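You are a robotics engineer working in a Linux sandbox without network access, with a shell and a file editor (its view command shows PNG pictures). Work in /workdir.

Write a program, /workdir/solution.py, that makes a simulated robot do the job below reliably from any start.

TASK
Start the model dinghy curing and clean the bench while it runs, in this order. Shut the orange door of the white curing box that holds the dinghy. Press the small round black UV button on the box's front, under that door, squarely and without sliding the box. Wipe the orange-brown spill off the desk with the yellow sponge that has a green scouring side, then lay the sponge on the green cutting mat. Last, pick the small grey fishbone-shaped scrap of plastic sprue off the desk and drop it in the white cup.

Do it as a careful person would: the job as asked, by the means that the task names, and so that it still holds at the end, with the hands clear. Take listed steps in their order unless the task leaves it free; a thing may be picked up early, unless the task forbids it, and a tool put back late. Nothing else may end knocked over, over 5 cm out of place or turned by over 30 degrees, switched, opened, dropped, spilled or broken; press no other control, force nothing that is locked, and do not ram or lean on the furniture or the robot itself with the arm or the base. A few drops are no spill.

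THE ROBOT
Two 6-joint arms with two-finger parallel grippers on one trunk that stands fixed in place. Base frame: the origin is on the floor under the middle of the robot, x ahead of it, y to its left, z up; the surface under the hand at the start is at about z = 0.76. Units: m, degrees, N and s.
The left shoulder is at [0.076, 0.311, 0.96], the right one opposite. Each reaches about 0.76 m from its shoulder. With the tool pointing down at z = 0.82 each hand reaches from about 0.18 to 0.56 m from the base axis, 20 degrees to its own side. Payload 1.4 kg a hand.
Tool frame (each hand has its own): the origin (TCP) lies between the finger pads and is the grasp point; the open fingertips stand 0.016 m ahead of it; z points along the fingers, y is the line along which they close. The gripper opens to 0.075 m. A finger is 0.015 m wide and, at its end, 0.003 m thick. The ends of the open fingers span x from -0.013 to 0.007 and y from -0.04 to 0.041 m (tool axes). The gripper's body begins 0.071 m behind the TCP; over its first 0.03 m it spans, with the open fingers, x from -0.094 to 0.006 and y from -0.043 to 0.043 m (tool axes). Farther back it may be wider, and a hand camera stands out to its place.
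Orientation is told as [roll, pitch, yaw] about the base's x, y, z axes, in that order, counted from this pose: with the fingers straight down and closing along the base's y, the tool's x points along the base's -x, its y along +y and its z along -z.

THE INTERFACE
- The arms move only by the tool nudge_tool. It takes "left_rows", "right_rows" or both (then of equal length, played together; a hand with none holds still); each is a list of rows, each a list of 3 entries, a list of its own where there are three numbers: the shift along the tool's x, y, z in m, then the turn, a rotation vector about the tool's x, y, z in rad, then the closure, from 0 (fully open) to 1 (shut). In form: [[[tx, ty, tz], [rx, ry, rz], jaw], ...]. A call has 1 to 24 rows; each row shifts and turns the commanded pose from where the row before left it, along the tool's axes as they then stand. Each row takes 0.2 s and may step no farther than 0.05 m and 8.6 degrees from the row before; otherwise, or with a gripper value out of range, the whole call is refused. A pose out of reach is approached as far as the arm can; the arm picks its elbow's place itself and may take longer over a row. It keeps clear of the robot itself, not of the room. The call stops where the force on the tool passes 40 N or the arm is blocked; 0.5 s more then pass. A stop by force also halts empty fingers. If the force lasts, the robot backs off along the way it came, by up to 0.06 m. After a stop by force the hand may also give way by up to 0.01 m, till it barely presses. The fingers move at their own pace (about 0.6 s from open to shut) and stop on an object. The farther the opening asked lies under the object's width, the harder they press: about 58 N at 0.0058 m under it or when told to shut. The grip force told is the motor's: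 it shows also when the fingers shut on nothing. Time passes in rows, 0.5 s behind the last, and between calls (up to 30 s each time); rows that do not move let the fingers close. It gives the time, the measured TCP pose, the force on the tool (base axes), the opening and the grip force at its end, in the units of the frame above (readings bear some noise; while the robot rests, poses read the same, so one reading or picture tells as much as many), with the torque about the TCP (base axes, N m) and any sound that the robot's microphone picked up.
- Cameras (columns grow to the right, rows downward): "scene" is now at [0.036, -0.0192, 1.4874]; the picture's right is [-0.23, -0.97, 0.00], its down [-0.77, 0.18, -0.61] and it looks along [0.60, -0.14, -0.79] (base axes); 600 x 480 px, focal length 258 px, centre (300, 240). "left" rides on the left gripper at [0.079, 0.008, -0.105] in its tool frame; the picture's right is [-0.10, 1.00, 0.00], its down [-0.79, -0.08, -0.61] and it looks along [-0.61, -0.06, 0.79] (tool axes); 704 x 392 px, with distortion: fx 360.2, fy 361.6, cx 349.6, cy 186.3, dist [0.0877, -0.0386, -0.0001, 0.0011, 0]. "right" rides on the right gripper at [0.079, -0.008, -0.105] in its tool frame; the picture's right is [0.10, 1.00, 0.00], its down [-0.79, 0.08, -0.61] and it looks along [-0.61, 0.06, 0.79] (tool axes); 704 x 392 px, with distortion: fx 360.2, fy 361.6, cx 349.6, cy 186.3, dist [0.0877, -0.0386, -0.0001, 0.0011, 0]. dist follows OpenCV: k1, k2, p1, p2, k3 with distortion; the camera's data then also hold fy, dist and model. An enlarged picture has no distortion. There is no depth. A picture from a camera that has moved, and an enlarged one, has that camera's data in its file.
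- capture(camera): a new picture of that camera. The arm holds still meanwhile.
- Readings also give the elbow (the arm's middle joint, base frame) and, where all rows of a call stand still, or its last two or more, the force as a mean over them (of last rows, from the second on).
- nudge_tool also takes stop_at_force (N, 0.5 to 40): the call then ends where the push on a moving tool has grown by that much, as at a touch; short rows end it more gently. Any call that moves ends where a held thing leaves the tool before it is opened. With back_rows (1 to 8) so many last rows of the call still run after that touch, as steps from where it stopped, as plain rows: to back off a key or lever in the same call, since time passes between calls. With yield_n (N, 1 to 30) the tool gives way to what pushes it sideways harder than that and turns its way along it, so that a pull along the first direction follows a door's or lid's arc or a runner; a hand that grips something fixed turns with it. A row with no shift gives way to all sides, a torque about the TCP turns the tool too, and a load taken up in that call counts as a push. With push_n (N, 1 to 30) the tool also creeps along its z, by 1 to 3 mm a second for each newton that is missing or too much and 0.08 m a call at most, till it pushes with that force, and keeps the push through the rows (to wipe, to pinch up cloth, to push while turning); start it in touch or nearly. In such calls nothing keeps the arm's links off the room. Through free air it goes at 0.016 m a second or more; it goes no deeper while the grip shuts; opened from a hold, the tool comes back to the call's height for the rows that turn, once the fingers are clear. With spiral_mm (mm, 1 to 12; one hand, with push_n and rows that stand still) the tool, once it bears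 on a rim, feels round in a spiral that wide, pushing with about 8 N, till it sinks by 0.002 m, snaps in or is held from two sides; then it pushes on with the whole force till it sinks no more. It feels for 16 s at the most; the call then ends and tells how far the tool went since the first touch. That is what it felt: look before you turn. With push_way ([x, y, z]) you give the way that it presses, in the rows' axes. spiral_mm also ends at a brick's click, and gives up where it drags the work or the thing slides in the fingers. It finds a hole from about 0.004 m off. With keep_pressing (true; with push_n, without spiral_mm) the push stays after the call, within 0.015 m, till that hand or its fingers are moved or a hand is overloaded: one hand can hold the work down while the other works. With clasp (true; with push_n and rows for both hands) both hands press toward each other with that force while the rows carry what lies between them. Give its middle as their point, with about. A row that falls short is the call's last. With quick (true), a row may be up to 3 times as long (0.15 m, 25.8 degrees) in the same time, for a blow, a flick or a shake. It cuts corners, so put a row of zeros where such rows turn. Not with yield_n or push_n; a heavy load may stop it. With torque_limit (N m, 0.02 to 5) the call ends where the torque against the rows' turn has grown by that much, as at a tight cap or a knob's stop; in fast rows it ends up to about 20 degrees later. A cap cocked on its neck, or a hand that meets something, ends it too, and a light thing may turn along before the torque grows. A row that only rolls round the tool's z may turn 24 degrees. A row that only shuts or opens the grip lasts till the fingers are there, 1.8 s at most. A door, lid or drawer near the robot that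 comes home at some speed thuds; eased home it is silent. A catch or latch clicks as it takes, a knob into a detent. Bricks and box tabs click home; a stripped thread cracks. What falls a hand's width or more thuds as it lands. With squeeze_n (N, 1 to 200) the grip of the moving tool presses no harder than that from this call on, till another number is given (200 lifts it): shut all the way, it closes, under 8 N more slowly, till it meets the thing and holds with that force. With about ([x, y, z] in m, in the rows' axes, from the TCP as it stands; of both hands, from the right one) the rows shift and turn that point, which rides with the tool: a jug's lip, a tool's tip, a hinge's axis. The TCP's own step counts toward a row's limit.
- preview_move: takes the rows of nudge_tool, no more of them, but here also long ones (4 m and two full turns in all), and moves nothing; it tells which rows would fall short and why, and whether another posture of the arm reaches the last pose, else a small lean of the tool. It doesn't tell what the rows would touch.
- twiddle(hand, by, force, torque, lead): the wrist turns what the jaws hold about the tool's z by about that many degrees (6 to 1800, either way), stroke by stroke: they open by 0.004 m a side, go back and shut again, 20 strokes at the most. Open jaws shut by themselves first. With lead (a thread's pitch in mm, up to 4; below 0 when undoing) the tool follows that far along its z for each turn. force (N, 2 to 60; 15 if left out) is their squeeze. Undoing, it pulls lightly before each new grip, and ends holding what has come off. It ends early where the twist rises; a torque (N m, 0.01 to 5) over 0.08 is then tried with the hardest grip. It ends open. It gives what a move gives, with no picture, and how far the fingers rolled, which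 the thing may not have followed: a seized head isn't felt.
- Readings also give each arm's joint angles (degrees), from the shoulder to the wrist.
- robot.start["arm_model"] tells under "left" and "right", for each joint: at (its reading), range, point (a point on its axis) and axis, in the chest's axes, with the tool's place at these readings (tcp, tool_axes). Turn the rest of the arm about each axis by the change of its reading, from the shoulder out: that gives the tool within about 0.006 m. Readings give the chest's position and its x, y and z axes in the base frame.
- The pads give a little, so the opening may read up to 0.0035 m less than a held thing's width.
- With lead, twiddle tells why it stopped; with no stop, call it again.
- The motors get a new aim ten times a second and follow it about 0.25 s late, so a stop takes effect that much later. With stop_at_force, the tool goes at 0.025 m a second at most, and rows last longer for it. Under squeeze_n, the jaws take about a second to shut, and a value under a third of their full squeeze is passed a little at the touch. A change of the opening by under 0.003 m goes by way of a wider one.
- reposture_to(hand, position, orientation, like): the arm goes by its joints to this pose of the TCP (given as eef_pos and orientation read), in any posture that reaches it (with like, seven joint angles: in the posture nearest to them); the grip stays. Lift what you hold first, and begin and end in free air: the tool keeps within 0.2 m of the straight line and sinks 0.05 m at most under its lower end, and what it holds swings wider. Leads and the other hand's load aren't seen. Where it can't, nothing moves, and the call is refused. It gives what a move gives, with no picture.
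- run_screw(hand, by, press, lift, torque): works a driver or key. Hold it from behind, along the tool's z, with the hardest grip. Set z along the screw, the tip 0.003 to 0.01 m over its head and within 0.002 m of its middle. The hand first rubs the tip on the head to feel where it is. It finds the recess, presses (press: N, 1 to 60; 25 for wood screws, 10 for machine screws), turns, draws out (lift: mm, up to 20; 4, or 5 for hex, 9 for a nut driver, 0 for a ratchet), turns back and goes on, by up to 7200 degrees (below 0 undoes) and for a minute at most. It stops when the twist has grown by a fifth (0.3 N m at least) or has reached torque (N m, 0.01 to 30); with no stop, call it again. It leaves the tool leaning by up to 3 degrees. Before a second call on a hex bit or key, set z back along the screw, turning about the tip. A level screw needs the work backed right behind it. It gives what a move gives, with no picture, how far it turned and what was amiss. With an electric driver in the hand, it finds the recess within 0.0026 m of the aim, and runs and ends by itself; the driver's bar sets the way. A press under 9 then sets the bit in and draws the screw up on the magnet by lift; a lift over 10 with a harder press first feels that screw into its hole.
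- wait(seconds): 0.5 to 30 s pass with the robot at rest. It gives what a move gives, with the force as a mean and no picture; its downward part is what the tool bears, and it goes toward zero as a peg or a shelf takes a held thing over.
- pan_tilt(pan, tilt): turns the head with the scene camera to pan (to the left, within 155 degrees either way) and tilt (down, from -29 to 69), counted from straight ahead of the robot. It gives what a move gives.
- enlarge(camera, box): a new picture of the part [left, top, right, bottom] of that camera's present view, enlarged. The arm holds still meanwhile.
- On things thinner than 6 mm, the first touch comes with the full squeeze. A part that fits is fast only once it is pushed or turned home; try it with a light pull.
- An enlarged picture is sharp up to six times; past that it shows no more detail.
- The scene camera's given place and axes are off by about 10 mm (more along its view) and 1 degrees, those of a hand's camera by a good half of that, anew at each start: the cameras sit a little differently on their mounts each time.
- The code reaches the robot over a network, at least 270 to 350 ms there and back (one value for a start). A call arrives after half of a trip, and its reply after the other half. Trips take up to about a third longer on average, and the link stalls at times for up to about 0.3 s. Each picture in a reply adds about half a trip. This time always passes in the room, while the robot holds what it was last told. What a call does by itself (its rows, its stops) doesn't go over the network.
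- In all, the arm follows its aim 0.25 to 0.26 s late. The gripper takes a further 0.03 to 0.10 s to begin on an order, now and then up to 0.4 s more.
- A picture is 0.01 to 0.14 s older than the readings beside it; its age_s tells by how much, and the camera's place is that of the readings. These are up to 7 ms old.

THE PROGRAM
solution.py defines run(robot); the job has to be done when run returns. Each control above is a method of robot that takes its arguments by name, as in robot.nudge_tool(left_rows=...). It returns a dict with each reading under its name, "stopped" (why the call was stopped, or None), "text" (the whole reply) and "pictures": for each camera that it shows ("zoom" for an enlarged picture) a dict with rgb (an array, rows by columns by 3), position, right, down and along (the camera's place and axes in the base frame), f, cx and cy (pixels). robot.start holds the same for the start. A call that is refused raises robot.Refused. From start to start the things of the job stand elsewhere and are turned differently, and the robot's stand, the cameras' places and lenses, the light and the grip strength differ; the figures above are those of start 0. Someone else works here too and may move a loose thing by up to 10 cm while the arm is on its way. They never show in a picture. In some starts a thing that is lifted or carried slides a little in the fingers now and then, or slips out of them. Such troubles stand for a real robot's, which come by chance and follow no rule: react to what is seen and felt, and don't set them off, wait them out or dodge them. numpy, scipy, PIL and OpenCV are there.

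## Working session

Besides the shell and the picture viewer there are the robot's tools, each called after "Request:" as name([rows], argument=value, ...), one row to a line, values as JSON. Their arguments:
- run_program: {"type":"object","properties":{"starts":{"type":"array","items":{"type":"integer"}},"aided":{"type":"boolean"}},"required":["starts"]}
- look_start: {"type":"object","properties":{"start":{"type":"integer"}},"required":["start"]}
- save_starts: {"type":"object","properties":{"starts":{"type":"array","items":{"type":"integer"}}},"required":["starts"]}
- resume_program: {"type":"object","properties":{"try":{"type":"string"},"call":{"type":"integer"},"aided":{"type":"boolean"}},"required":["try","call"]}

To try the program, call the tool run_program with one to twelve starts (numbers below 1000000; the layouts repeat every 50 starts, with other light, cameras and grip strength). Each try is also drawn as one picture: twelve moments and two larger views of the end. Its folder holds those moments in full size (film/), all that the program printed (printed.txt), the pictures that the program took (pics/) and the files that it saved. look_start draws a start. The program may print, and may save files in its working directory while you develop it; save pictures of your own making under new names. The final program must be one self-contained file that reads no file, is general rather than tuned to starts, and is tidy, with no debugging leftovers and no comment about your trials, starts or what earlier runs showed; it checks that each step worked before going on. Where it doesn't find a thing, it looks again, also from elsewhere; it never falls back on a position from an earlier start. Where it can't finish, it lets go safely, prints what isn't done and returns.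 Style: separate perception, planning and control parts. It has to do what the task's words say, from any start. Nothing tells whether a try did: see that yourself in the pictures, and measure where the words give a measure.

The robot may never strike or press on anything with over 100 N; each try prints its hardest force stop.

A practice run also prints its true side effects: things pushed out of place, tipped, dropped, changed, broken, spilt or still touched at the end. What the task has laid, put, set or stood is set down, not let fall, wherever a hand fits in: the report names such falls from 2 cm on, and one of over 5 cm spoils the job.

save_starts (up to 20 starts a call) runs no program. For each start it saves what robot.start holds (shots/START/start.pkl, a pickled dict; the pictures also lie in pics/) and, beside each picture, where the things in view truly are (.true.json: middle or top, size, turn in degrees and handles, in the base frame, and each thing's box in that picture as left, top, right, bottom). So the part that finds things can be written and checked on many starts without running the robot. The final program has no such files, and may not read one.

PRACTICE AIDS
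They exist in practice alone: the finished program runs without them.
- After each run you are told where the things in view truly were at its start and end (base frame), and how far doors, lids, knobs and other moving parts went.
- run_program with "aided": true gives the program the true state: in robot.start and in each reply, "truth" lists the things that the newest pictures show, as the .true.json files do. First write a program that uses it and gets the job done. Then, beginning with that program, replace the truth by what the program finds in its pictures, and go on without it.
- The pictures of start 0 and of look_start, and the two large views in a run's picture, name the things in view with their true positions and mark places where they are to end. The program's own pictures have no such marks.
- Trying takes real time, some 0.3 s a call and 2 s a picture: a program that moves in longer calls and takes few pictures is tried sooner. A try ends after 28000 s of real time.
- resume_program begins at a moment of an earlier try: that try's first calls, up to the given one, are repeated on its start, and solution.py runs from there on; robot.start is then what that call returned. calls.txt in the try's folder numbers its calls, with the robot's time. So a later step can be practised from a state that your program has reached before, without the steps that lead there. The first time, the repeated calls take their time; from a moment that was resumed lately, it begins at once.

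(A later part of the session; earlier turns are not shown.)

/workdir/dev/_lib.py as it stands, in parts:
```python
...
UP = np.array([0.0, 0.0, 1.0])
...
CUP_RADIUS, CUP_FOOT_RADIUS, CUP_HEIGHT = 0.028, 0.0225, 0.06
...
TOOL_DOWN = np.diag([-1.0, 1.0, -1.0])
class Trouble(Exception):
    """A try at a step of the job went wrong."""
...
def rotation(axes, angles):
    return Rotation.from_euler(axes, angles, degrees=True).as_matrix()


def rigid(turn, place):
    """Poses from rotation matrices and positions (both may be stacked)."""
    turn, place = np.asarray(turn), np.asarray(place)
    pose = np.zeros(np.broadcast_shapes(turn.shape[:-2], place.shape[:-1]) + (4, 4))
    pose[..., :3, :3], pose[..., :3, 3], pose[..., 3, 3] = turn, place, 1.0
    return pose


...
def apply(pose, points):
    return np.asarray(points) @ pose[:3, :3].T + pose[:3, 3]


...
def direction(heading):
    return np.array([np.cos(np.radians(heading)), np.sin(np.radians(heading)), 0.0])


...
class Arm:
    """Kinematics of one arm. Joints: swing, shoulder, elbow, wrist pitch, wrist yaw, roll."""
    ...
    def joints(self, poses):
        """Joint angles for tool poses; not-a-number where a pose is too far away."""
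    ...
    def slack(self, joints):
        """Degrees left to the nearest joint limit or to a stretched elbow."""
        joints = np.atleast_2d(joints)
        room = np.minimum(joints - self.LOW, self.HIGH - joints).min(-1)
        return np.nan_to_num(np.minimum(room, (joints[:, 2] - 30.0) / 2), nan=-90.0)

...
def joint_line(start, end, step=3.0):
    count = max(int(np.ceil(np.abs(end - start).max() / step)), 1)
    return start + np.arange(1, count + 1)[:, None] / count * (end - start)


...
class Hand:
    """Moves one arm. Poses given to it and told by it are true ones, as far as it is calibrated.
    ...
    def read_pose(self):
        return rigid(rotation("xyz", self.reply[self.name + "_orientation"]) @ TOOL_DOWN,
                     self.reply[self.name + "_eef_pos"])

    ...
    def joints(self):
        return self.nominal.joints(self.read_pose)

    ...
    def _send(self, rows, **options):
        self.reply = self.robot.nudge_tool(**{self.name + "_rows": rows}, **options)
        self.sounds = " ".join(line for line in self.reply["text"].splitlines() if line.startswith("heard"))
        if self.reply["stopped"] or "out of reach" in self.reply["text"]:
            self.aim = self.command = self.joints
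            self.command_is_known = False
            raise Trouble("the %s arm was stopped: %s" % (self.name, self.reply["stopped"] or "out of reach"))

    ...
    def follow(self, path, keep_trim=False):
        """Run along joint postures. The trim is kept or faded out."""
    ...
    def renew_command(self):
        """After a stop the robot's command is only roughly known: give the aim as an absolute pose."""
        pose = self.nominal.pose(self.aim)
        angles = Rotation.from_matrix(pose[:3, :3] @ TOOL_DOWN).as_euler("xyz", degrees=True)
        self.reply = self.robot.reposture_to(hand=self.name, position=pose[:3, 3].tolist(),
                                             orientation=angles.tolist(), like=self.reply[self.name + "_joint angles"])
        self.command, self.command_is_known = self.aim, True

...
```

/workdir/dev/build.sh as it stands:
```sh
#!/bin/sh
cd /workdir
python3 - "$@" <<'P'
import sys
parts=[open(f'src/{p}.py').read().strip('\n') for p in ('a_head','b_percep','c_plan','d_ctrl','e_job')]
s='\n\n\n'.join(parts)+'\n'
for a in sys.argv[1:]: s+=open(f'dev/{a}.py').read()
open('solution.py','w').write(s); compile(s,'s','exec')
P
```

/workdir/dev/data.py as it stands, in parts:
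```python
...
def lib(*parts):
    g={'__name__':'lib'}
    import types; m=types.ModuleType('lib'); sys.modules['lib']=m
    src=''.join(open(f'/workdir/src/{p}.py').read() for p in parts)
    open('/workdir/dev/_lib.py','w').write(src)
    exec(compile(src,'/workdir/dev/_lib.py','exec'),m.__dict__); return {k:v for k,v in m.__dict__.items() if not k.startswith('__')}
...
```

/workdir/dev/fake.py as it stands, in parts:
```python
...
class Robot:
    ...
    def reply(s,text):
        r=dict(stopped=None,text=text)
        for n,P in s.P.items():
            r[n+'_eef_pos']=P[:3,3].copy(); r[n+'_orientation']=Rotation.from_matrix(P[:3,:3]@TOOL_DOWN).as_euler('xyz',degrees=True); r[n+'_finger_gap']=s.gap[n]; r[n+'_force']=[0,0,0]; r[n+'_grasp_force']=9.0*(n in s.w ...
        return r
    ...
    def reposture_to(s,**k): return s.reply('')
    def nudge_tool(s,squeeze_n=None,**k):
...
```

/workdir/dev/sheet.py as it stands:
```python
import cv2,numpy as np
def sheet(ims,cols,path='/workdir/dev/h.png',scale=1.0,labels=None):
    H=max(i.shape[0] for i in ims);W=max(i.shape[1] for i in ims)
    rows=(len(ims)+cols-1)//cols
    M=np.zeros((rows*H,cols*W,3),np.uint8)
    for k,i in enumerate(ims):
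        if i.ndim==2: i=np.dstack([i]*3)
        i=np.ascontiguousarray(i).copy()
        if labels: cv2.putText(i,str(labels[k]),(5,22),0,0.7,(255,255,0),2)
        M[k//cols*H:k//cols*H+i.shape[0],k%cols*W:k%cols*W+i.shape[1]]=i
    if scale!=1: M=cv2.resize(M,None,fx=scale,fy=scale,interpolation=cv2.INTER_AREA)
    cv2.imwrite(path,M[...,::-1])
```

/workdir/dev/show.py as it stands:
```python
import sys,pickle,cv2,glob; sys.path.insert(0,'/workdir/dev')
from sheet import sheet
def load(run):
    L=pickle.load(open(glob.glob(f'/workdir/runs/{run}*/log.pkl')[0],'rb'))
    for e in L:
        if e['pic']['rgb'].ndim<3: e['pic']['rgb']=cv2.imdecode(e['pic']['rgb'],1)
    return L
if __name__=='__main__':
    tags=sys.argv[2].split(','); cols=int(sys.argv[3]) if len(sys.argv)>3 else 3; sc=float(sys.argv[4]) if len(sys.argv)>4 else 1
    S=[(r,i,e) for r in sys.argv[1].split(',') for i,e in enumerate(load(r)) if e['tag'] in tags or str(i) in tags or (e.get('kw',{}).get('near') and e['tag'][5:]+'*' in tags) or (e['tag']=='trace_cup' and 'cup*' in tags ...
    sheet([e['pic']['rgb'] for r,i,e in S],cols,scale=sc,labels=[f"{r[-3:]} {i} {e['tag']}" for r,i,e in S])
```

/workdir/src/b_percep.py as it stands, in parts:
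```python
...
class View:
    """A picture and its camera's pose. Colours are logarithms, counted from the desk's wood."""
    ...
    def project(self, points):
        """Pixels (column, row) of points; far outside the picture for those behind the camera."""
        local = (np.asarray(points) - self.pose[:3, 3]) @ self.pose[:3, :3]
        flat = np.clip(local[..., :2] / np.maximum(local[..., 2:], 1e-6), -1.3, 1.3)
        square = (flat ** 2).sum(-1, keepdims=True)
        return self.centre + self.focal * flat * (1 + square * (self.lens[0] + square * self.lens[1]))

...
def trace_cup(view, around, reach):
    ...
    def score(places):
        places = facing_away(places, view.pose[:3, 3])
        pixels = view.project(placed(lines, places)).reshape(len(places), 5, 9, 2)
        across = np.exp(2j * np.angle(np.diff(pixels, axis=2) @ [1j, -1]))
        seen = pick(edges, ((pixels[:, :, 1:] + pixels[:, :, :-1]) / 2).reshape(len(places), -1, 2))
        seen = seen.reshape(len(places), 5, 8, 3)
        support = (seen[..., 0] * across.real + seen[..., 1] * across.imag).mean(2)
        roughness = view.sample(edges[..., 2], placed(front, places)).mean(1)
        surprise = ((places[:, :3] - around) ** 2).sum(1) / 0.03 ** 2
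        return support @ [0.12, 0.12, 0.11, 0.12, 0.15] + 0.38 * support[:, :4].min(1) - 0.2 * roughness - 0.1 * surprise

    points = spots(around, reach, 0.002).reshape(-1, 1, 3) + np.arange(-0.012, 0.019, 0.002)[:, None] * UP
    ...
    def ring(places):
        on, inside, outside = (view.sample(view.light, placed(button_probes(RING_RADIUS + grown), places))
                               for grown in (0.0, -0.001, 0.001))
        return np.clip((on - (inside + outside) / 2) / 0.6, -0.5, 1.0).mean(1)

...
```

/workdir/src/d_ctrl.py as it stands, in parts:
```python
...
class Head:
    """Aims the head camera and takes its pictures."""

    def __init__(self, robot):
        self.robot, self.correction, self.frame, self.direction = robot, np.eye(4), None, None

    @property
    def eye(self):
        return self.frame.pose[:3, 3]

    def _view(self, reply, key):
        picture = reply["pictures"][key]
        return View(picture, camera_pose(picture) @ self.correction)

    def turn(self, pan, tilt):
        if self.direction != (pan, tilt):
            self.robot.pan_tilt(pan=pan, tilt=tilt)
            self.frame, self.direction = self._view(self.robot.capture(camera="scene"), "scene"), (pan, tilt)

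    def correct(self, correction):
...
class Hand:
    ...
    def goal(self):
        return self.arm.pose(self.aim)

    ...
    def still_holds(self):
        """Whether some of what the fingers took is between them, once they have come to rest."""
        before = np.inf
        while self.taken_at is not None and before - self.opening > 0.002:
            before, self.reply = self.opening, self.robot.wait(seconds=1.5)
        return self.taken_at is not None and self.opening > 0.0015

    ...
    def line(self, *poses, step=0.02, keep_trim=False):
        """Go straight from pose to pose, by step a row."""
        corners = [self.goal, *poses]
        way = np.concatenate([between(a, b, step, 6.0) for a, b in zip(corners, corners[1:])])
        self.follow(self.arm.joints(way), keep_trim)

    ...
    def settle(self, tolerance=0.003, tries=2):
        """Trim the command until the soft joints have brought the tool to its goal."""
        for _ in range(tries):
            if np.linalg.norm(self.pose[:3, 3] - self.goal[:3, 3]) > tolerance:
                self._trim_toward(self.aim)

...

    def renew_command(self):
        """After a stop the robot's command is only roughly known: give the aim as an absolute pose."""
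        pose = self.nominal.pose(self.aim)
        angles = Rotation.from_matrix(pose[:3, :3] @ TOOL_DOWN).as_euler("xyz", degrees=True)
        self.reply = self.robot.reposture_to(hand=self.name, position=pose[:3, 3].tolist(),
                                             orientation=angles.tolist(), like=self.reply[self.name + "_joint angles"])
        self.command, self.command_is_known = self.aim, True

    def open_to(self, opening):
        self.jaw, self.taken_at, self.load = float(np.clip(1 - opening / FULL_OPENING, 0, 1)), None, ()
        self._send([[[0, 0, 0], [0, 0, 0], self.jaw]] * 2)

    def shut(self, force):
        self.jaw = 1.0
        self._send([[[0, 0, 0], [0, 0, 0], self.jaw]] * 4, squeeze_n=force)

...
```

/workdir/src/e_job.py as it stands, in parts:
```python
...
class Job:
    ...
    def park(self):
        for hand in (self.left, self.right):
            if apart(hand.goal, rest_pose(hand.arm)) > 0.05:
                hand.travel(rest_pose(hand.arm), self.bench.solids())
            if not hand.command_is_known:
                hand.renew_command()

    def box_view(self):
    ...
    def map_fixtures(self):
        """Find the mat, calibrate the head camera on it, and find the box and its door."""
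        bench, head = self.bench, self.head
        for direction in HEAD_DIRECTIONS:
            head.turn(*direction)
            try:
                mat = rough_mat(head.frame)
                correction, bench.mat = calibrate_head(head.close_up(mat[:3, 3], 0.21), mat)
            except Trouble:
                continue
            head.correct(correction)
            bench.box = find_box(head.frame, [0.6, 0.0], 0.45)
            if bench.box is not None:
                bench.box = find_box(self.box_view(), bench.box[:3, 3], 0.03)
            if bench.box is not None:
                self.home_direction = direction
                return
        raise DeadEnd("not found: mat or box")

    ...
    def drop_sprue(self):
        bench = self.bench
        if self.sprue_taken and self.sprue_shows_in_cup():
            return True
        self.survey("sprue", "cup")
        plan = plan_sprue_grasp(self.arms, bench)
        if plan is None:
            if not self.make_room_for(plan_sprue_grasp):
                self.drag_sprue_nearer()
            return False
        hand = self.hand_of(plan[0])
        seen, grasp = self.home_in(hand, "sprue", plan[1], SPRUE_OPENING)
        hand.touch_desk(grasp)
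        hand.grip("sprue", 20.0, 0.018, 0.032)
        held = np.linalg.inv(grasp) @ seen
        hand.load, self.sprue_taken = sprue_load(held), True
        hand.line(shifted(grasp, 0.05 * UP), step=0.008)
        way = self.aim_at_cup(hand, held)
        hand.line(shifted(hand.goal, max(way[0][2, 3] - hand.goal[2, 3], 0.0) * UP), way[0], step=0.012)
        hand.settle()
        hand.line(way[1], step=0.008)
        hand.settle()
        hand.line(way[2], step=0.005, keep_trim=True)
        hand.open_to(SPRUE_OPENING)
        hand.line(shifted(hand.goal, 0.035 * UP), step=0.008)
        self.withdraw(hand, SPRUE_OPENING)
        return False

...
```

```bash
cd /workdir && cat > dev/r27.py <<'P'
import sys,glob,re,pickle; sys.path.insert(0,'/workdir/dev')
from data import *
from show import load
g=lib('a_head','b_percep','c_plan','d_ctrl','e_job'); globals().update(g)
np.set_printoptions(precision=0,suppress=True)
R=np.column_stack([[-0.10,1,0],[-0.79,-0.08,-0.61],[-0.61,-0.06,0.79]]); u,_,vt=np.linalg.svd(R); mount=rigid(u@vt,[0.079,0.008,-0.105])
for d in sorted(glob.glob('/workdir/runs/03[678]_start*')):
    L=load(d.split('/')[-1]); T=open(d+'/log.txt').read()
    for e in [e for e in L if e['tag']=='drop'][:1]:
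        m=re.findall(r'fol (\w) \S+ pos \[(.*?)\] err \[(.*?)\]',T.split('== aim_at_cup')[-1].split(' ope ')[0])[-1]
        if m[0]=='l':
            P=e['pose']@np.linalg.inv(mount); J=Arm(1).joints(P)
            print(d[-3:],m[1],'|',m[2],'| elbow %.0f tilt %.0f slack %.0f'%(J[2],np.degrees(np.arccos(-P[2,2])),Arm(1).slack(J)[0]))
P
python3 dev/r27.py
```

```text
163 476.7  13.8 851.7 | -0.7 -0.6  1.4 | elbow 128 tilt 65 slack 46
164  600.9 -110.7  848.6 |  0.9 -2.3  2.  | elbow 73 tilt 65 slack 21
166 598.6 -88.6 847.7 |  0.3 -0.2  0.2 | elbow 73 tilt 65 slack 22
167 558.2 -26.6 855.4 |  0.5 -0.3  3.6 | elbow 84 tilt 51 slack 27
169 458.3  99.6 845.3 | -0.4  0.6  1.2 | elbow 139 tilt 65 slack 36
170 608.8 -81.2 847.5 | -0.7 -0.3  0.6 | elbow 72 tilt 65 slack 21
173 624.   26.8 848.4 |  1.1 -0.6  2.5 | elbow 88 tilt 70 slack 29
177 454.5  51.2 850.9 | -0.7 -1.3  0.4 | elbow 136 tilt 65 slack 39
181 470.6  83.6 847.  | 0.3 0.5 0.4 | elbow 134 tilt 65 slack 41
186 503.2 -48.2 848.  | -0.4 -0.3  2.4 | elbow 111 tilt 65 slack 40
230 584.4 -95.3 849.6 |  1.2 -1.1  2.7 | elbow 75 tilt 65 slack 23
286 475.4  10.  850.  | -0.1 -1.2  1.1 | elbow 123 tilt 65 slack 47
186 476.2  10.5 848.7 | -0.3 -1.1  1.2 | elbow 127 tilt 65 slack 47
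202 454.  175.6 844.8 | 2.  0.3 1.8 | elbow 150 tilt 65 slack 25
206 605.4  46.7 842.5 | 0.9 1.3 0.2 | elbow 76 tilt 70 slack 23
209 464.6  31.4 852.3 | -0.7 -0.3  0.3 | elbow 134 tilt 65 slack 41
210 440.8 -71.1 840.3 |  0.3  0.4 -0.6 | elbow 119 tilt 65 slack 44
213 473.8  26.2 849.5 |  1.  -0.8  0.2 | elbow 128 tilt 65 slack 47
219 514.6 145.2 847.8 | -0.7  0.2  1.4 | elbow 139 tilt 70 slack 31
227 465.7  49.5 845.7 |  1.1 -1.   1.3 | elbow 132 tilt 65 slack 43
231 489.9  93.  849.6 |  0.9 -0.3  2.3 | elbow 135 tilt 65 slack 40
233 567.4  94.1 850.2 |  1.3 -0.3  3.1 | elbow 118 tilt 65 slack 44
236 467.5  13.2 850.  | 0.6 0.5 1.1 | elbow 131 tilt 65 slack 44
167 558.5 -26.1 853.1 |  0.6 -0.7  2.8 | elbow 91 tilt 55 slack 30
215 486.1 104.7 845.5 | -0.1 -1.3  1.  | elbow 137 tilt 65 slack 38
216 613.9 -75.1 850.4 |  1.1 -1.   2.5 | elbow 78 tilt 65 slack 24
231 470.2  80.5 849.8 |  1.1 -0.   0.5 | elbow 138 tilt 65 slack 37
252 521.5 125.3 846.5 |  0.2 -0.6  0.  | elbow 127 tilt 65 slack 45
264 604.6 -79.2 851.  |  0.6 -0.5  3.4 | elbow 76 tilt 65 slack 23
269 464.7  83.9 847.8 |  0.6 -1.   1.9 | elbow 139 tilt 65 slack 36
270 714.8  22.7 863.9 | 10.3 -4.5 21.3 | elbow nan tilt 73 slack -90
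274 689.5 -12.4 846.9 | -0.6 -1.8  3.5 | elbow 65 tilt 71 slack 18
281 459.1  88.7 850.3 |  0.9 -0.2  1.2 | elbow 139 tilt 65 slack 36
283 580.9  71.  845.5 | -0.8 -1.8  1.1 | elbow 107 tilt 65 slack 39
286 473.6  11.4 849.8 | -0.6 -0.6  0.8 | elbow 124 tilt 65 slack 47
```

```bash
cd /workdir && cat > dev/r28.py <<'P'
import sys,glob,re,pickle; sys.path.insert(0,'/workdir/dev')
from data import *
from show import load
g=lib('a_head','b_percep','c_plan','d_ctrl','e_job'); globals().update(g)
R=pickle.load(open('/tmp/r26.pkl','rb')); ims=[]; lab=[]
for n,i,a,o,r,val in R:
    if o is not None and r is not None and np.linalg.norm((o-r)[:3,3])>0.0045 and not (n[-3:]=='270' and i==57):
        e=load(n)[i]; v=View(e['pic'],e['pose']); ring=lambda r,z: np.array([r*direction(a)+z*UP for a in range(0,360,10)])
        pts=np.r_[ring(CUP_RADIUS,CUP_HEIGHT),ring(CUP_FOOT_RADIUS,0)]; px=v.project(apply(r,pts)); c=(px.min(0)+px.max(0))/2; h=(px.max(0)-px.min(0)).max()*0.62; k=175/h
        A=np.array([[k,0,175-k*c[0]],[0,k,175-k*c[1]]]); im=cv2.warpAffine(v.rgb,A,(350,350),flags=cv2.INTER_CUBIC); im=(255*(im/255.)**0.7).astype(np.uint8)
        for p,col in ((o,(255,0,0)),(r,(0,0,255))):
            for q in v.project(apply(p,pts))@A[:,:2].T+A[:,2]: cv2.circle(im,(int(round(q[0])),int(round(q[1]))),1,col,-1)
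        ims.append(im); lab.append(f'{n[-3:]} {i}')
sheet(ims,4,scale=1,labels=lab)
P
python3 dev/r28.py
```

```text
(no output)
```

View /workdir/dev/h.png

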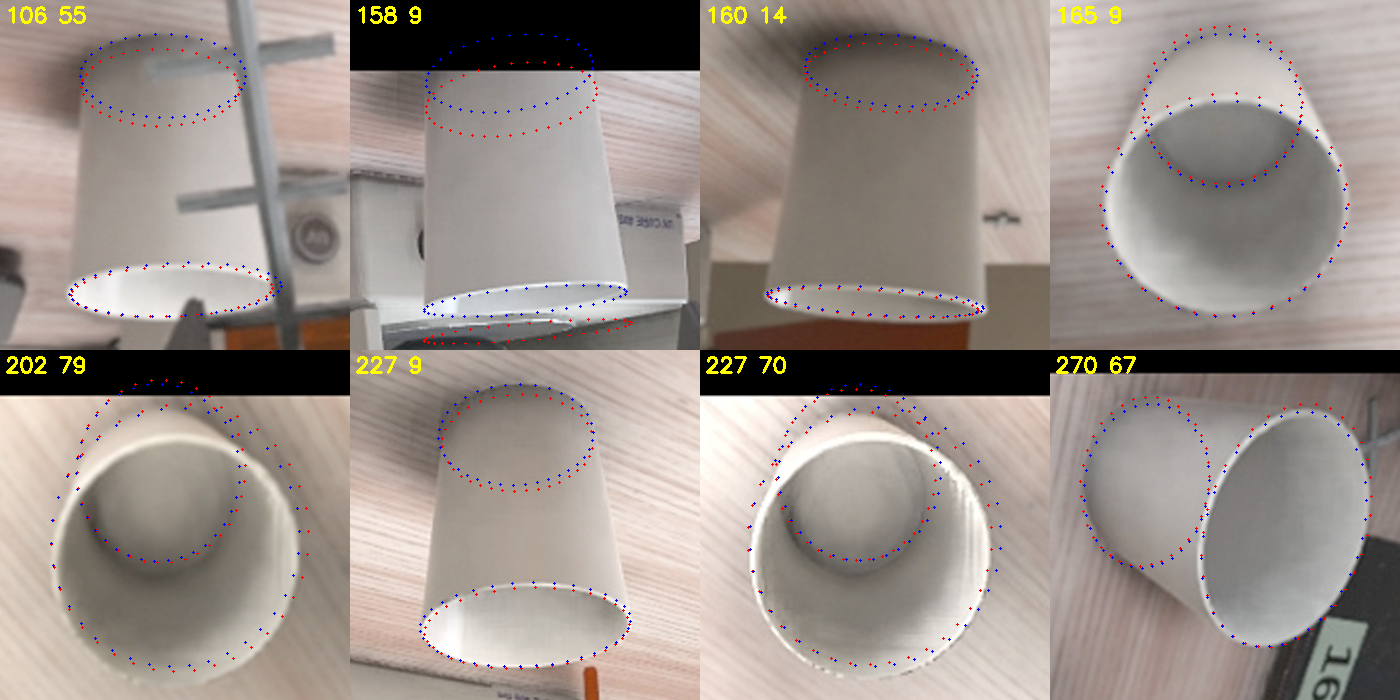

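```bash
cd /workdir && cat > solution.py <<'P'
import numpy as np
def run(robot):
    def show(r,t): print(t,r['left_eef_pos'],r['left_orientation'],r['left_force'],r['left_joint angles'],r.get('stopped'),[l for l in r.get('text','').split('\n') if not l.startswith(('left_','right_','chest','head','time'))])
    r=robot.start; show(r,'start')
    try:
        r=robot.reposture_to(hand='left',position=r['left_eef_pos'],orientation=r['left_orientation'],like=r['left_joint angles']); show(r,'renew')
    except robot.Refused as e: print('refused',e)
    r=robot.nudge_tool(left_rows=[[[0,0,-0.01],[0,0,0],0.4]]*5); show(r,'back')
P
```

```text
(no output)
```

Request:
resume_program(try="038_start270", call=155)

```text
start 270: the program ran to its end; ended at 290 s after 2 calls; force stops 0; side effects: none; picture: runs/039_start270/film.png
truly, at the start (base frame, m): curing box door middle [0.566, 0.204, 0.881], turned to 50.0 degrees (shut 0.0, open 110.0); curing box start button middle [0.648, 0.105, 0.787], slid to -0.0 (shut 0.0, open 0.002); sponge middle [0.374, -0.019, 0.776]; work mat top [0.45, -0.23, 0.763], turned -90.0 degrees; scrap sprue middle [0.32, 0.266, 0.762], turned -177.0 degrees; mixing cup middle [0.58, 0.004, 0.79], turned 0.0 degrees; work mat middle [0.45, -0.23, 0.761], turned -90.0 degrees
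truly, at the end (base frame, m): curing box door middle [0.646, 0.166, 0.881], turned to 0.0 degrees (shut 0.0, open 110.0); sponge middle [0.446, -0.226, 0.779]; work mat top [0.45, -0.23, 0.763], turned -90.0 degrees; scrap sprue middle [0.772, 0.048, 0.762], turned 28.0 degrees; mixing cup middle [0.686, 0.016, 0.79], turned -8.0 degrees; curing box middle [0.74, 0.17, 0.855], turned -90.0 degrees; parts scale middle [0.83, -0.04, 0.769], turned -90.0 degrees; resin crane middle [0.848, -0.049, 0.813], turned -90.0 degrees; battery charger middle [0.77, -0.19, 0.783], turned -90.0 degrees; charger start button middle [0.734, -0.238, 0.796], slid to -0.0 (shut 0.0, open 0.002); work mat middle [0.45, -0.23, 0.761], turned -90.0 degrees; battery charger plug middle [0.973, -0.19, 0.822], turned -90.0 degrees; spare rudder middle [0.4, -0.83, 0.762], turned -90.0 degrees; sanding block middle [0.68, -0.42, 0.773], turned -5.0 degrees
truly, parts that move: curing box door turns from 0 (shut) to 110 (open) degrees: 50 at the start, -0 to 50 on the way, 0 at the end; curing box start button slides from 0 (shut) to 2 (open) mm: -0 at the start, -0 to 1.5 on the way, -0 at the end; parts scale tare button slides from 0 (shut) to 2 (open) mm: -0 at the start, -0 to -0 on the way, -0 at the end; charger start button slides from 0 (shut) to 2 (open) mm: -0 at the start, -0 to -0 on the way, -0 at the end
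start [0.6979, 0.0034, 0.8866] [-34.8, -74.2, 48.5] [-3.8, 2.8, -0.1] [33.5, 70.8, 0.0, 46.1, -8.6, 134.7, 22.3] None ['left hand out of reach, approached as far as the arm can: row 1 (row 1: the arm is stretched; short by 0.0 m and 6.0 degrees)', "left joints allow a turn about the tool's z of: [40.0, -90.0]"]
renew [0.6985, 0.0039, 0.8871] [-34.9, -74.2, 48.7] [-0.3, 0.4, -0.3] [33.5, 70.8, 0.0, 46.1, -8.6, 134.7, 22.3] None []
back [0.6506, -0.0057, 0.8858] [-28.9, -74.1, 42.6] [8.2, -5.2, -2.1] [37.0, 60.8, 0.0, 65.0, -14.8, 137.8, 23.7] None ["left joints allow a turn about the tool's z of: [140.0, -90.0]"]
```

```bash
cd /workdir && cat > dev/r29.py <<'P'
import sys,glob,re,pickle; sys.path.insert(0,'/workdir/dev')
from data import *
g=lib('a_head','b_percep','c_plan','d_ctrl','e_job'); globals().update(g)
for p,o,j in (([0.6979, 0.0034, 0.8866],[-34.8, -74.2, 48.5],[33.5, 70.8, 0.0, 46.1, -8.6, 134.7, 22.3]),([0.6506, -0.0057, 0.8858],[-28.9, -74.1, 42.6],[37.0, 60.8, 0.0, 65.0, -14.8, 137.8, 23.7]),([0.2584, 0.4706, 1.0107],[0.6, 0.0, 0.2],[-34.9, 5.3, 0.0, 92.1, 82.3, 90.5, -34.6])):
    P=rigid(rotation('xyz',o)@TOOL_DOWN,p); J=Arm(1).joints(P); print(J.round(1),j,Arm(1).slack(J))
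s=pickle.load(open(sorted(glob.glob('/workdir/shots/*/start.pkl'))[0],'rb')); print([ (x['range']) for x in s['arm_model']['left']['joints']] if 'joints' in s['arm_model']['left'] else s['arm_model']['left'])
P
python3 dev/r29.py; grep -rl "out of reach" runs/*/log.txt runs/*/printed.txt 2>/dev/null | head -20; grep -rh "stretched" runs/*/log.txt runs/*/printed.txt | cut -c1-220 | head
```

```text
[-33.5  70.7  46.2  -8.6  44.7  22.3] [33.5, 70.8, 0.0, 46.1, -8.6, 134.7, 22.3] [8.1162]
[-37.   60.8  64.9 -14.8  47.8  23.7] [37.0, 60.8, 0.0, 65.0, -14.8, 137.8, 23.7] [17.4637]
[ 34.9   5.3  92.1  82.3   0.5 -34.7] [-34.9, 5.3, 0.0, 92.1, 82.3, 90.5, -34.6] [5.7016]
{'at': [-34.87, 5.28, 0.0, 92.07, 82.34, 90.46, -34.65], 'range': [[-148.0, 173.0], [-88.0, 118.0], [0.0, 0.0], [2.0, 175.0], [-88.0, 88.0], [2.0, 178.0], [-118.0, 118.0]], 'point': [[0.06, 0.3, -0.0409], [0.0764, 0.3114, 0.0], [0.0764, 0.3114, 0.0], [0.0963, 0.3253, 0.2629], [0.302, 0.4686, 0.291], [0.3347, 0.4915, 0.2173], [0.3023, 0.4692, 0.1817]], 'axis': [[0.0, 0.0, -1.0], [-0.5718, 0.8204, 0.0], [0.0, 0.0, 0.0], [-0.5718, 0.8204, 0.0], [-0.5718, 0.8204, 0.0], [0.8204, 0.5718, 0.0055], [0.0001, -0.0097, 1.0]], 'slides': [False, False, False, False, False, False, False], 'tcp': [0.2583, 0.4703, 0.0508], 'tool_axes': [[-1.0, -0.004, 0.0001], [-0.004, 0.9999, 0.0097], [-0.0001, 0.0097, -1.0]]}
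runs/018_start76/log.txt
runs/020_start82/log.txt
runs/027_start134/log.txt
runs/030_start230/log.txt
runs/038_start270/log.txt
runs/004_start25/printed.txt
runs/005_start3/printed.txt
runs/018_start76/printed.txt
runs/020_start82/printed.txt
runs/027_start134/printed.txt
runs/030_start230/printed.txt
runs/038_start270/printed.txt
runs/039_start270/printed.txt
  [155 t287.4]  ['left hand out of reach, approached as far as the arm can: row 1 (row 1: the arm is stretched; short by 0.0 m and 6.0 degrees)']
start [0.6979, 0.0034, 0.8866] [-34.8, -74.2, 48.5] [-3.8, 2.8, -0.1] [33.5, 70.8, 0.0, 46.1, -8.6, 134.7, 22.3] None ['left hand out of reach, approached as far as the arm can: row 1 (row 1: the arm is stretched; short 
```

```bash
cd /workdir && dev/build.sh && cat >> solution.py <<'P'

def run(robot):
    h=Hand(robot,'left'); arm=h.arm
    def tell(t): print(t,'aim',h.aim.round(0),'read',h.joints.round(1),[l[:150] for l in h.reply['text'].split('\n') if 'reach' in l or 'stopped' in l])
    for base in ([-20.,50.,75.,0.,0.,0.],[-20.,35.,75.,45.,0.,0.],[-20.,30.,75.,75.,0.,0.]):
        h.follow(joint_line(h.aim,np.array(base),5.0)); tell('base')
        for elbow in (55,48,44,40,34,28):
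            J=np.array(base); J[1]+=(75-elbow)/2; J[2]=elbow; J[3]+=(75-elbow)/2*0.5
            try: h.follow(joint_line(h.aim,J,3.0)); h._send([[[0,0,0],[0,0,0],0.0]]); tell(elbow)
            except Trouble as e: tell('T%d'%elbow); h.renew_command(); break
P
```

```text
(no output)
```

Request:
resume_program(try="038_start270", call=2)

```text
start 270: the program ran to its end; ended at 65 s after 39 calls; force stops 0; side effects: curer was pushed out of place; charger was pushed out of place; scale was pushed out of place; sponge was laid on the spill, not wiped over it; picture: runs/040_start270/film.png
truly, at the start (base frame, m): curing box door middle [0.566, 0.204, 0.881], turned to 50.0 degrees (shut 0.0, open 110.0); curing box start button middle [0.648, 0.105, 0.787], slid to -0.0 (shut 0.0, open 0.002); sponge middle [0.374, -0.019, 0.776]; work mat top [0.45, -0.23, 0.763], turned -90.0 degrees; scrap sprue middle [0.32, 0.266, 0.762], turned -177.0 degrees; mixing cup middle [0.58, 0.004, 0.79], turned 0.0 degrees; work mat middle [0.45, -0.23, 0.761], turned -90.0 degrees
truly, at the end (base frame, m): curing box door middle [0.732, 0.034, 0.881], turned to 0.0 degrees (shut 0.0, open 110.0); sponge middle [0.374, -0.019, 0.776]; work mat top [0.45, -0.23, 0.763], turned -90.0 degrees; scrap sprue middle [0.32, 0.266, 0.762], turned -177.0 degrees; mixing cup middle [0.58, 0.004, 0.79], turned 0.0 degrees; curing box middle [0.823, 0.061, 0.855], turned -76.0 degrees; work mat middle [0.45, -0.23, 0.761], turned -90.0 degrees; spare rudder middle [0.4, -0.83, 0.762], turned -90.0 degrees; resin crane middle [0.867, -0.103, 0.813], turned -81.0 degrees; parts scale middle [0.854, -0.099, 0.769], turned -78.0 degrees
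truly, parts that move: curing box door turns from 0 (shut) to 110 (open) degrees: 50 at the start, 0 to 50 on the way, 0 at the end; curing box start button slides from 0 (shut) to 2 (open) mm: -0 at the start, -0 to -0 on the way, -0 at the end; parts scale tare button slides from 0 (shut) to 2 (open) mm: -0 at the start, -0 to -0 on the way, -0 at the end; charger start button slides from 0 (shut) to 2 (open) mm: -0 at the start, -0 to -0 on the way, -0 at the end
base aim [-20.  50.  75.   0.   0.   0.] read [-16.9  47.3  75.2   3.2   6.    0.4] []
55 aim [-20.  60.  55.   5.   0.   0.] read [-17.5  57.9  56.5   9.4   5.8  -0.6] []
48 aim [-20.  64.  48.   7.   0.   0.] read [-17.6  61.6  49.5  12.6   5.6  -0.8] []
44 aim [-20.  66.  44.   8.   0.   0.] read [-17.6  63.4  46.1  13.9   5.4  -1. ] []
40 aim [-20.  68.  40.   9.   0.   0.] read [-17.7  65.7  41.3  16.7   5.4  -0.8] []
34 aim [-20.  70.  34.  10.   0.   0.] read [-17.7  68.2  36.8  18.    5.2  -1. ] []
28 aim [-20.  74.  28.  12.   0.   0.] read [-17.8  71.5  30.9  19.3   5.2  -1. ] []
base aim [-20.  35.  75.  45.   0.   0.] read [-20.1  35.5  74.5  44.5   0.4  -0.1] []
55 aim [-20.  45.  55.  50.   0.   0.] read [-20.1  43.7  56.5  48.9   0.4  -0.2] []
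48 aim [-20.  48.  48.  52.   0.   0.] read [-20.   47.4  48.9  51.1   0.4  -0.2] []
44 aim [-20.  50.  44.  53.   0.   0.] read [-20.   49.2  45.4  52.1   0.3  -0.3] []
40 aim [-20.  52.  40.  54.   0.   0.] read [-20.1  51.3  41.3  52.8   0.4  -0.3] []
34 aim [-20.  56.  34.  55.   0.   0.] read [-20.1  53.6  36.6  53.9   0.4  -0.3] []
28 aim [-20.  58.  28.  57.   0.   0.] read [-20.1  56.3  31.4  54.8   0.5  -0.3] []
base aim [-20.  30.  75.  75.   0.   0.] read [-20.2  30.2  75.   74.5   0.2   0.1] []
55 aim [-20.  40.  55.  80.   0.   0.] read [-20.1  39.   55.9  79.5   0.3  -0.1] []
48 aim [-20.  44.  48.  82.   0.   0.] read [-20.1  42.5  49.   81.2   0.3  -0.1] []
44 aim [-20.  46.  44.  83.   0.   0.] read [-20.2  44.7  44.6  80.7   0.4  -0. ] []
40 aim [-20.  48.  40.  84.   0.   0.] read [-20.1  46.6  40.8  80.    0.3  -0.1] []
34 aim [-20.  50.  34.  85.   0.   0.] read [-20.2  50.1  35.4  78.9   0.4  -0. ] []
28 aim [-20.  54.  28.  87.   0.   0.] read [-20.1  51.8  30.7  76.2   0.2  -0.1] []
```

```bash
cd /workdir && dev/build.sh && cat >> solution.py <<'P'

def run(robot):
    h=Hand(robot,'left')
    def tell(t):
        r=h.reply; print(t,r['left_eef_pos'],r['left_orientation'],r['left_force'],r['left_torque'],h.joints.round(1),[l[:170] for l in r.get('text','').split('\n') if 'reach' in l or 'stopped' in l])
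    tell('start'); step=h.read_pose[:3,:3].T@np.array([-0.006,-0.0015,-0.029])/6
    for i in range(6):
        h.reply=robot.nudge_tool(left_rows=[[step.tolist(),[0,0,0],1.0]]); tell(i)
P
```

```text
(no output)
```

Request:
resume_program(try="038_start270", call=151)

```text
start 270: the program ran to its end; ended at 289 s after 6 calls; force stops 0; side effects: sprue is still touched; picture: runs/041_start270/film.png
truly, at the start (base frame, m): curing box door middle [0.566, 0.204, 0.881], turned to 50.0 degrees (shut 0.0, open 110.0); curing box start button middle [0.648, 0.105, 0.787], slid to -0.0 (shut 0.0, open 0.002); sponge middle [0.374, -0.019, 0.776]; work mat top [0.45, -0.23, 0.763], turned -90.0 degrees; scrap sprue middle [0.32, 0.266, 0.762], turned -177.0 degrees; mixing cup middle [0.58, 0.004, 0.79], turned 0.0 degrees; work mat middle [0.45, -0.23, 0.761], turned -90.0 degrees
truly, at the end (base frame, m): curing box door middle [0.646, 0.166, 0.881], turned to 0.0 degrees (shut 0.0, open 110.0); sponge middle [0.446, -0.226, 0.779]; work mat top [0.45, -0.23, 0.763], turned -90.0 degrees; scrap sprue middle [0.712, 0.014, 0.838], turned -153.0 degrees; mixing cup middle [0.685, 0.014, 0.794], turned 0.0 degrees; parts scale middle [0.83, -0.04, 0.769], turned -90.0 degrees; curing box middle [0.74, 0.17, 0.855], turned -90.0 degrees; battery charger middle [0.77, -0.19, 0.783], turned -90.0 degrees; charger start button middle [0.734, -0.238, 0.796], slid to -0.0 (shut 0.0, open 0.002); battery charger plug middle [0.973, -0.19, 0.822], turned -90.0 degrees; work mat middle [0.45, -0.23, 0.761], turned -90.0 degrees; spare rudder middle [0.4, -0.83, 0.762], turned -90.0 degrees; sanding block middle [0.68, -0.42, 0.773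], turned -5.0 degrees
truly, parts that move: curing box door turns from 0 (shut) to 110 (open) degrees: 50 at the start, -0 to 50 on the way, 0 at the end; curing box start button slides from 0 (shut) to 2 (open) mm: -0 at the start, -0 to 1.5 on the way, -0 at the end; parts scale tare button slides from 0 (shut) to 2 (open) mm: -0 at the start, -0 to -0 on the way, -0 at the end; charger start button slides from 0 (shut) to 2 (open) mm: -0 at the start, -0 to -0 on the way, -0 at the end
start [0.6948, 0.008, 0.8878] [-18.7, -72.7, 32.8] [-1.1, 1.0, -0.9] [-0.12, -0.04, 0.0] [-33.2  70.9  42.1   0.1  44.1  22.3] []
0 [0.695, 0.0069, 0.8879] [-20.4, -73.0, 34.4] [13.0, -9.1, -0.2] [0.04, 0.09, -0.04] [-33.3  70.8  42.7  -1.   44.2  22.2] []
1 [0.6956, 0.0066, 0.8873] [-23.0, -73.3, 37.0] [10.1, -6.4, 0.6] [0.03, 0.13, -0.05] [-33.3  70.8  43.6  -2.6  44.3  22.2] []
2 [0.6961, 0.0058, 0.8867] [-24.9, -73.5, 38.8] [9.0, -6.1, 0.6] [0.02, 0.07, -0.04] [-33.4  70.8  44.   -3.7  44.4  22.2] []
3 [0.6965, 0.0056, 0.8855] [-27.7, -73.7, 41.6] [9.2, -6.6, 1.1] [0.03, 0.08, 0.0] [-33.4  70.8  45.   -5.3  44.5  22.3] []
4 [0.6962, 0.0044, 0.885] [-29.9, -73.9, 43.6] [8.8, -5.2, 2.0] [0.03, 0.04, -0.06] [-33.5  70.6  45.9  -6.8  44.5  22.3] []
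5 [0.6967, 0.0042, 0.8844] [-32.6, -74.0, 46.2] [10.9, -6.6, 1.3] [0.01, 0.01, -0.03] [-33.5  70.5  46.7  -8.2  44.4  22.3] []
```

```bash
cd /workdir && python3 - <<'P'
p='src/d_ctrl.py'; s=open(p).read()
s=s.replace('''    @property
    def opening(self):''','''    @property
    def shortfall(self):
        return np.linalg.norm(self.pose[:3, 3] - self.goal[:3, 3])

    @property
    def opening(self):''')
s=s.replace("if np.linalg.norm(self.pose[:3, 3] - self.goal[:3, 3]) > tolerance:","if self.shortfall > tolerance:")
old=s[s.index('    def renew_command'):s.index('    def open_to')]
new='''    def renew_command(self):
        """After a stop the robot's command is only roughly known: give the aim as an absolute pose."""
        if self.command_is_known:
            return
        pose = self.nominal.pose(self.aim)
        angles = Rotation.from_matrix(pose[:3, :3] @ TOOL_DOWN).as_euler("xyz", degrees=True)
        try:
            self.reply = self.robot.reposture_to(hand=self.name, position=pose[:3, 3].tolist(),
                                                 orientation=angles.tolist(),
                                                 like=self.reply[self.name + "_joint angles"])
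        except self.robot.Refused:
            return
        self.command, self.command_is_known = self.aim, True

'''
s=s.replace(old,new)
open(p,'w').write(s)
p='src/e_job.py'; s=open(p).read()
s=s.replace('''            if not hand.command_is_known:
                hand.renew_command()
''','''            hand.renew_command()
''')
s=s.replace('''                continue
            if hand.still_holds():''','''                continue
            hand.renew_command()
            if hand.still_holds():''')
s=s.replace('''        hand.line(way[2], step=0.005, keep_trim=True)
''','''        hand.line(way[2], step=0.005, keep_trim=True)
        if hand.shortfall > 0.011:
            hand.line(way[1], way[0], step=0.008)
            raise Trouble("the sprue does not go into the cup")
''')
open(p,'w').write(s)
p='src/b_percep.py'; s=open(p).read()
s=s.replace('''        return support @ [0.12, 0.12, 0.11, 0.12, 0.15] + 0.38 * support[:, :4].min(1) - 0.2 * roughness - 0.1 * surprise
''','''        return (support @ [0.12, 0.12, 0.11, 0.12, 0.15] + 0.38 * support[:, :4].min(1)
                - 0.2 * roughness - 0.1 * surprise)
''')
open(p,'w').write(s)
P
export OMP_NUM_THREADS=1 OPENBLAS_NUM_THREADS=1; timeout 550 python3 dev/fake.py 'range(10)' 1 0; dev/build.sh harness full; awk 'length>120' src/*.py
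```

```text
10 of 10 time [259. 309.] cpu [2. 5.]
```

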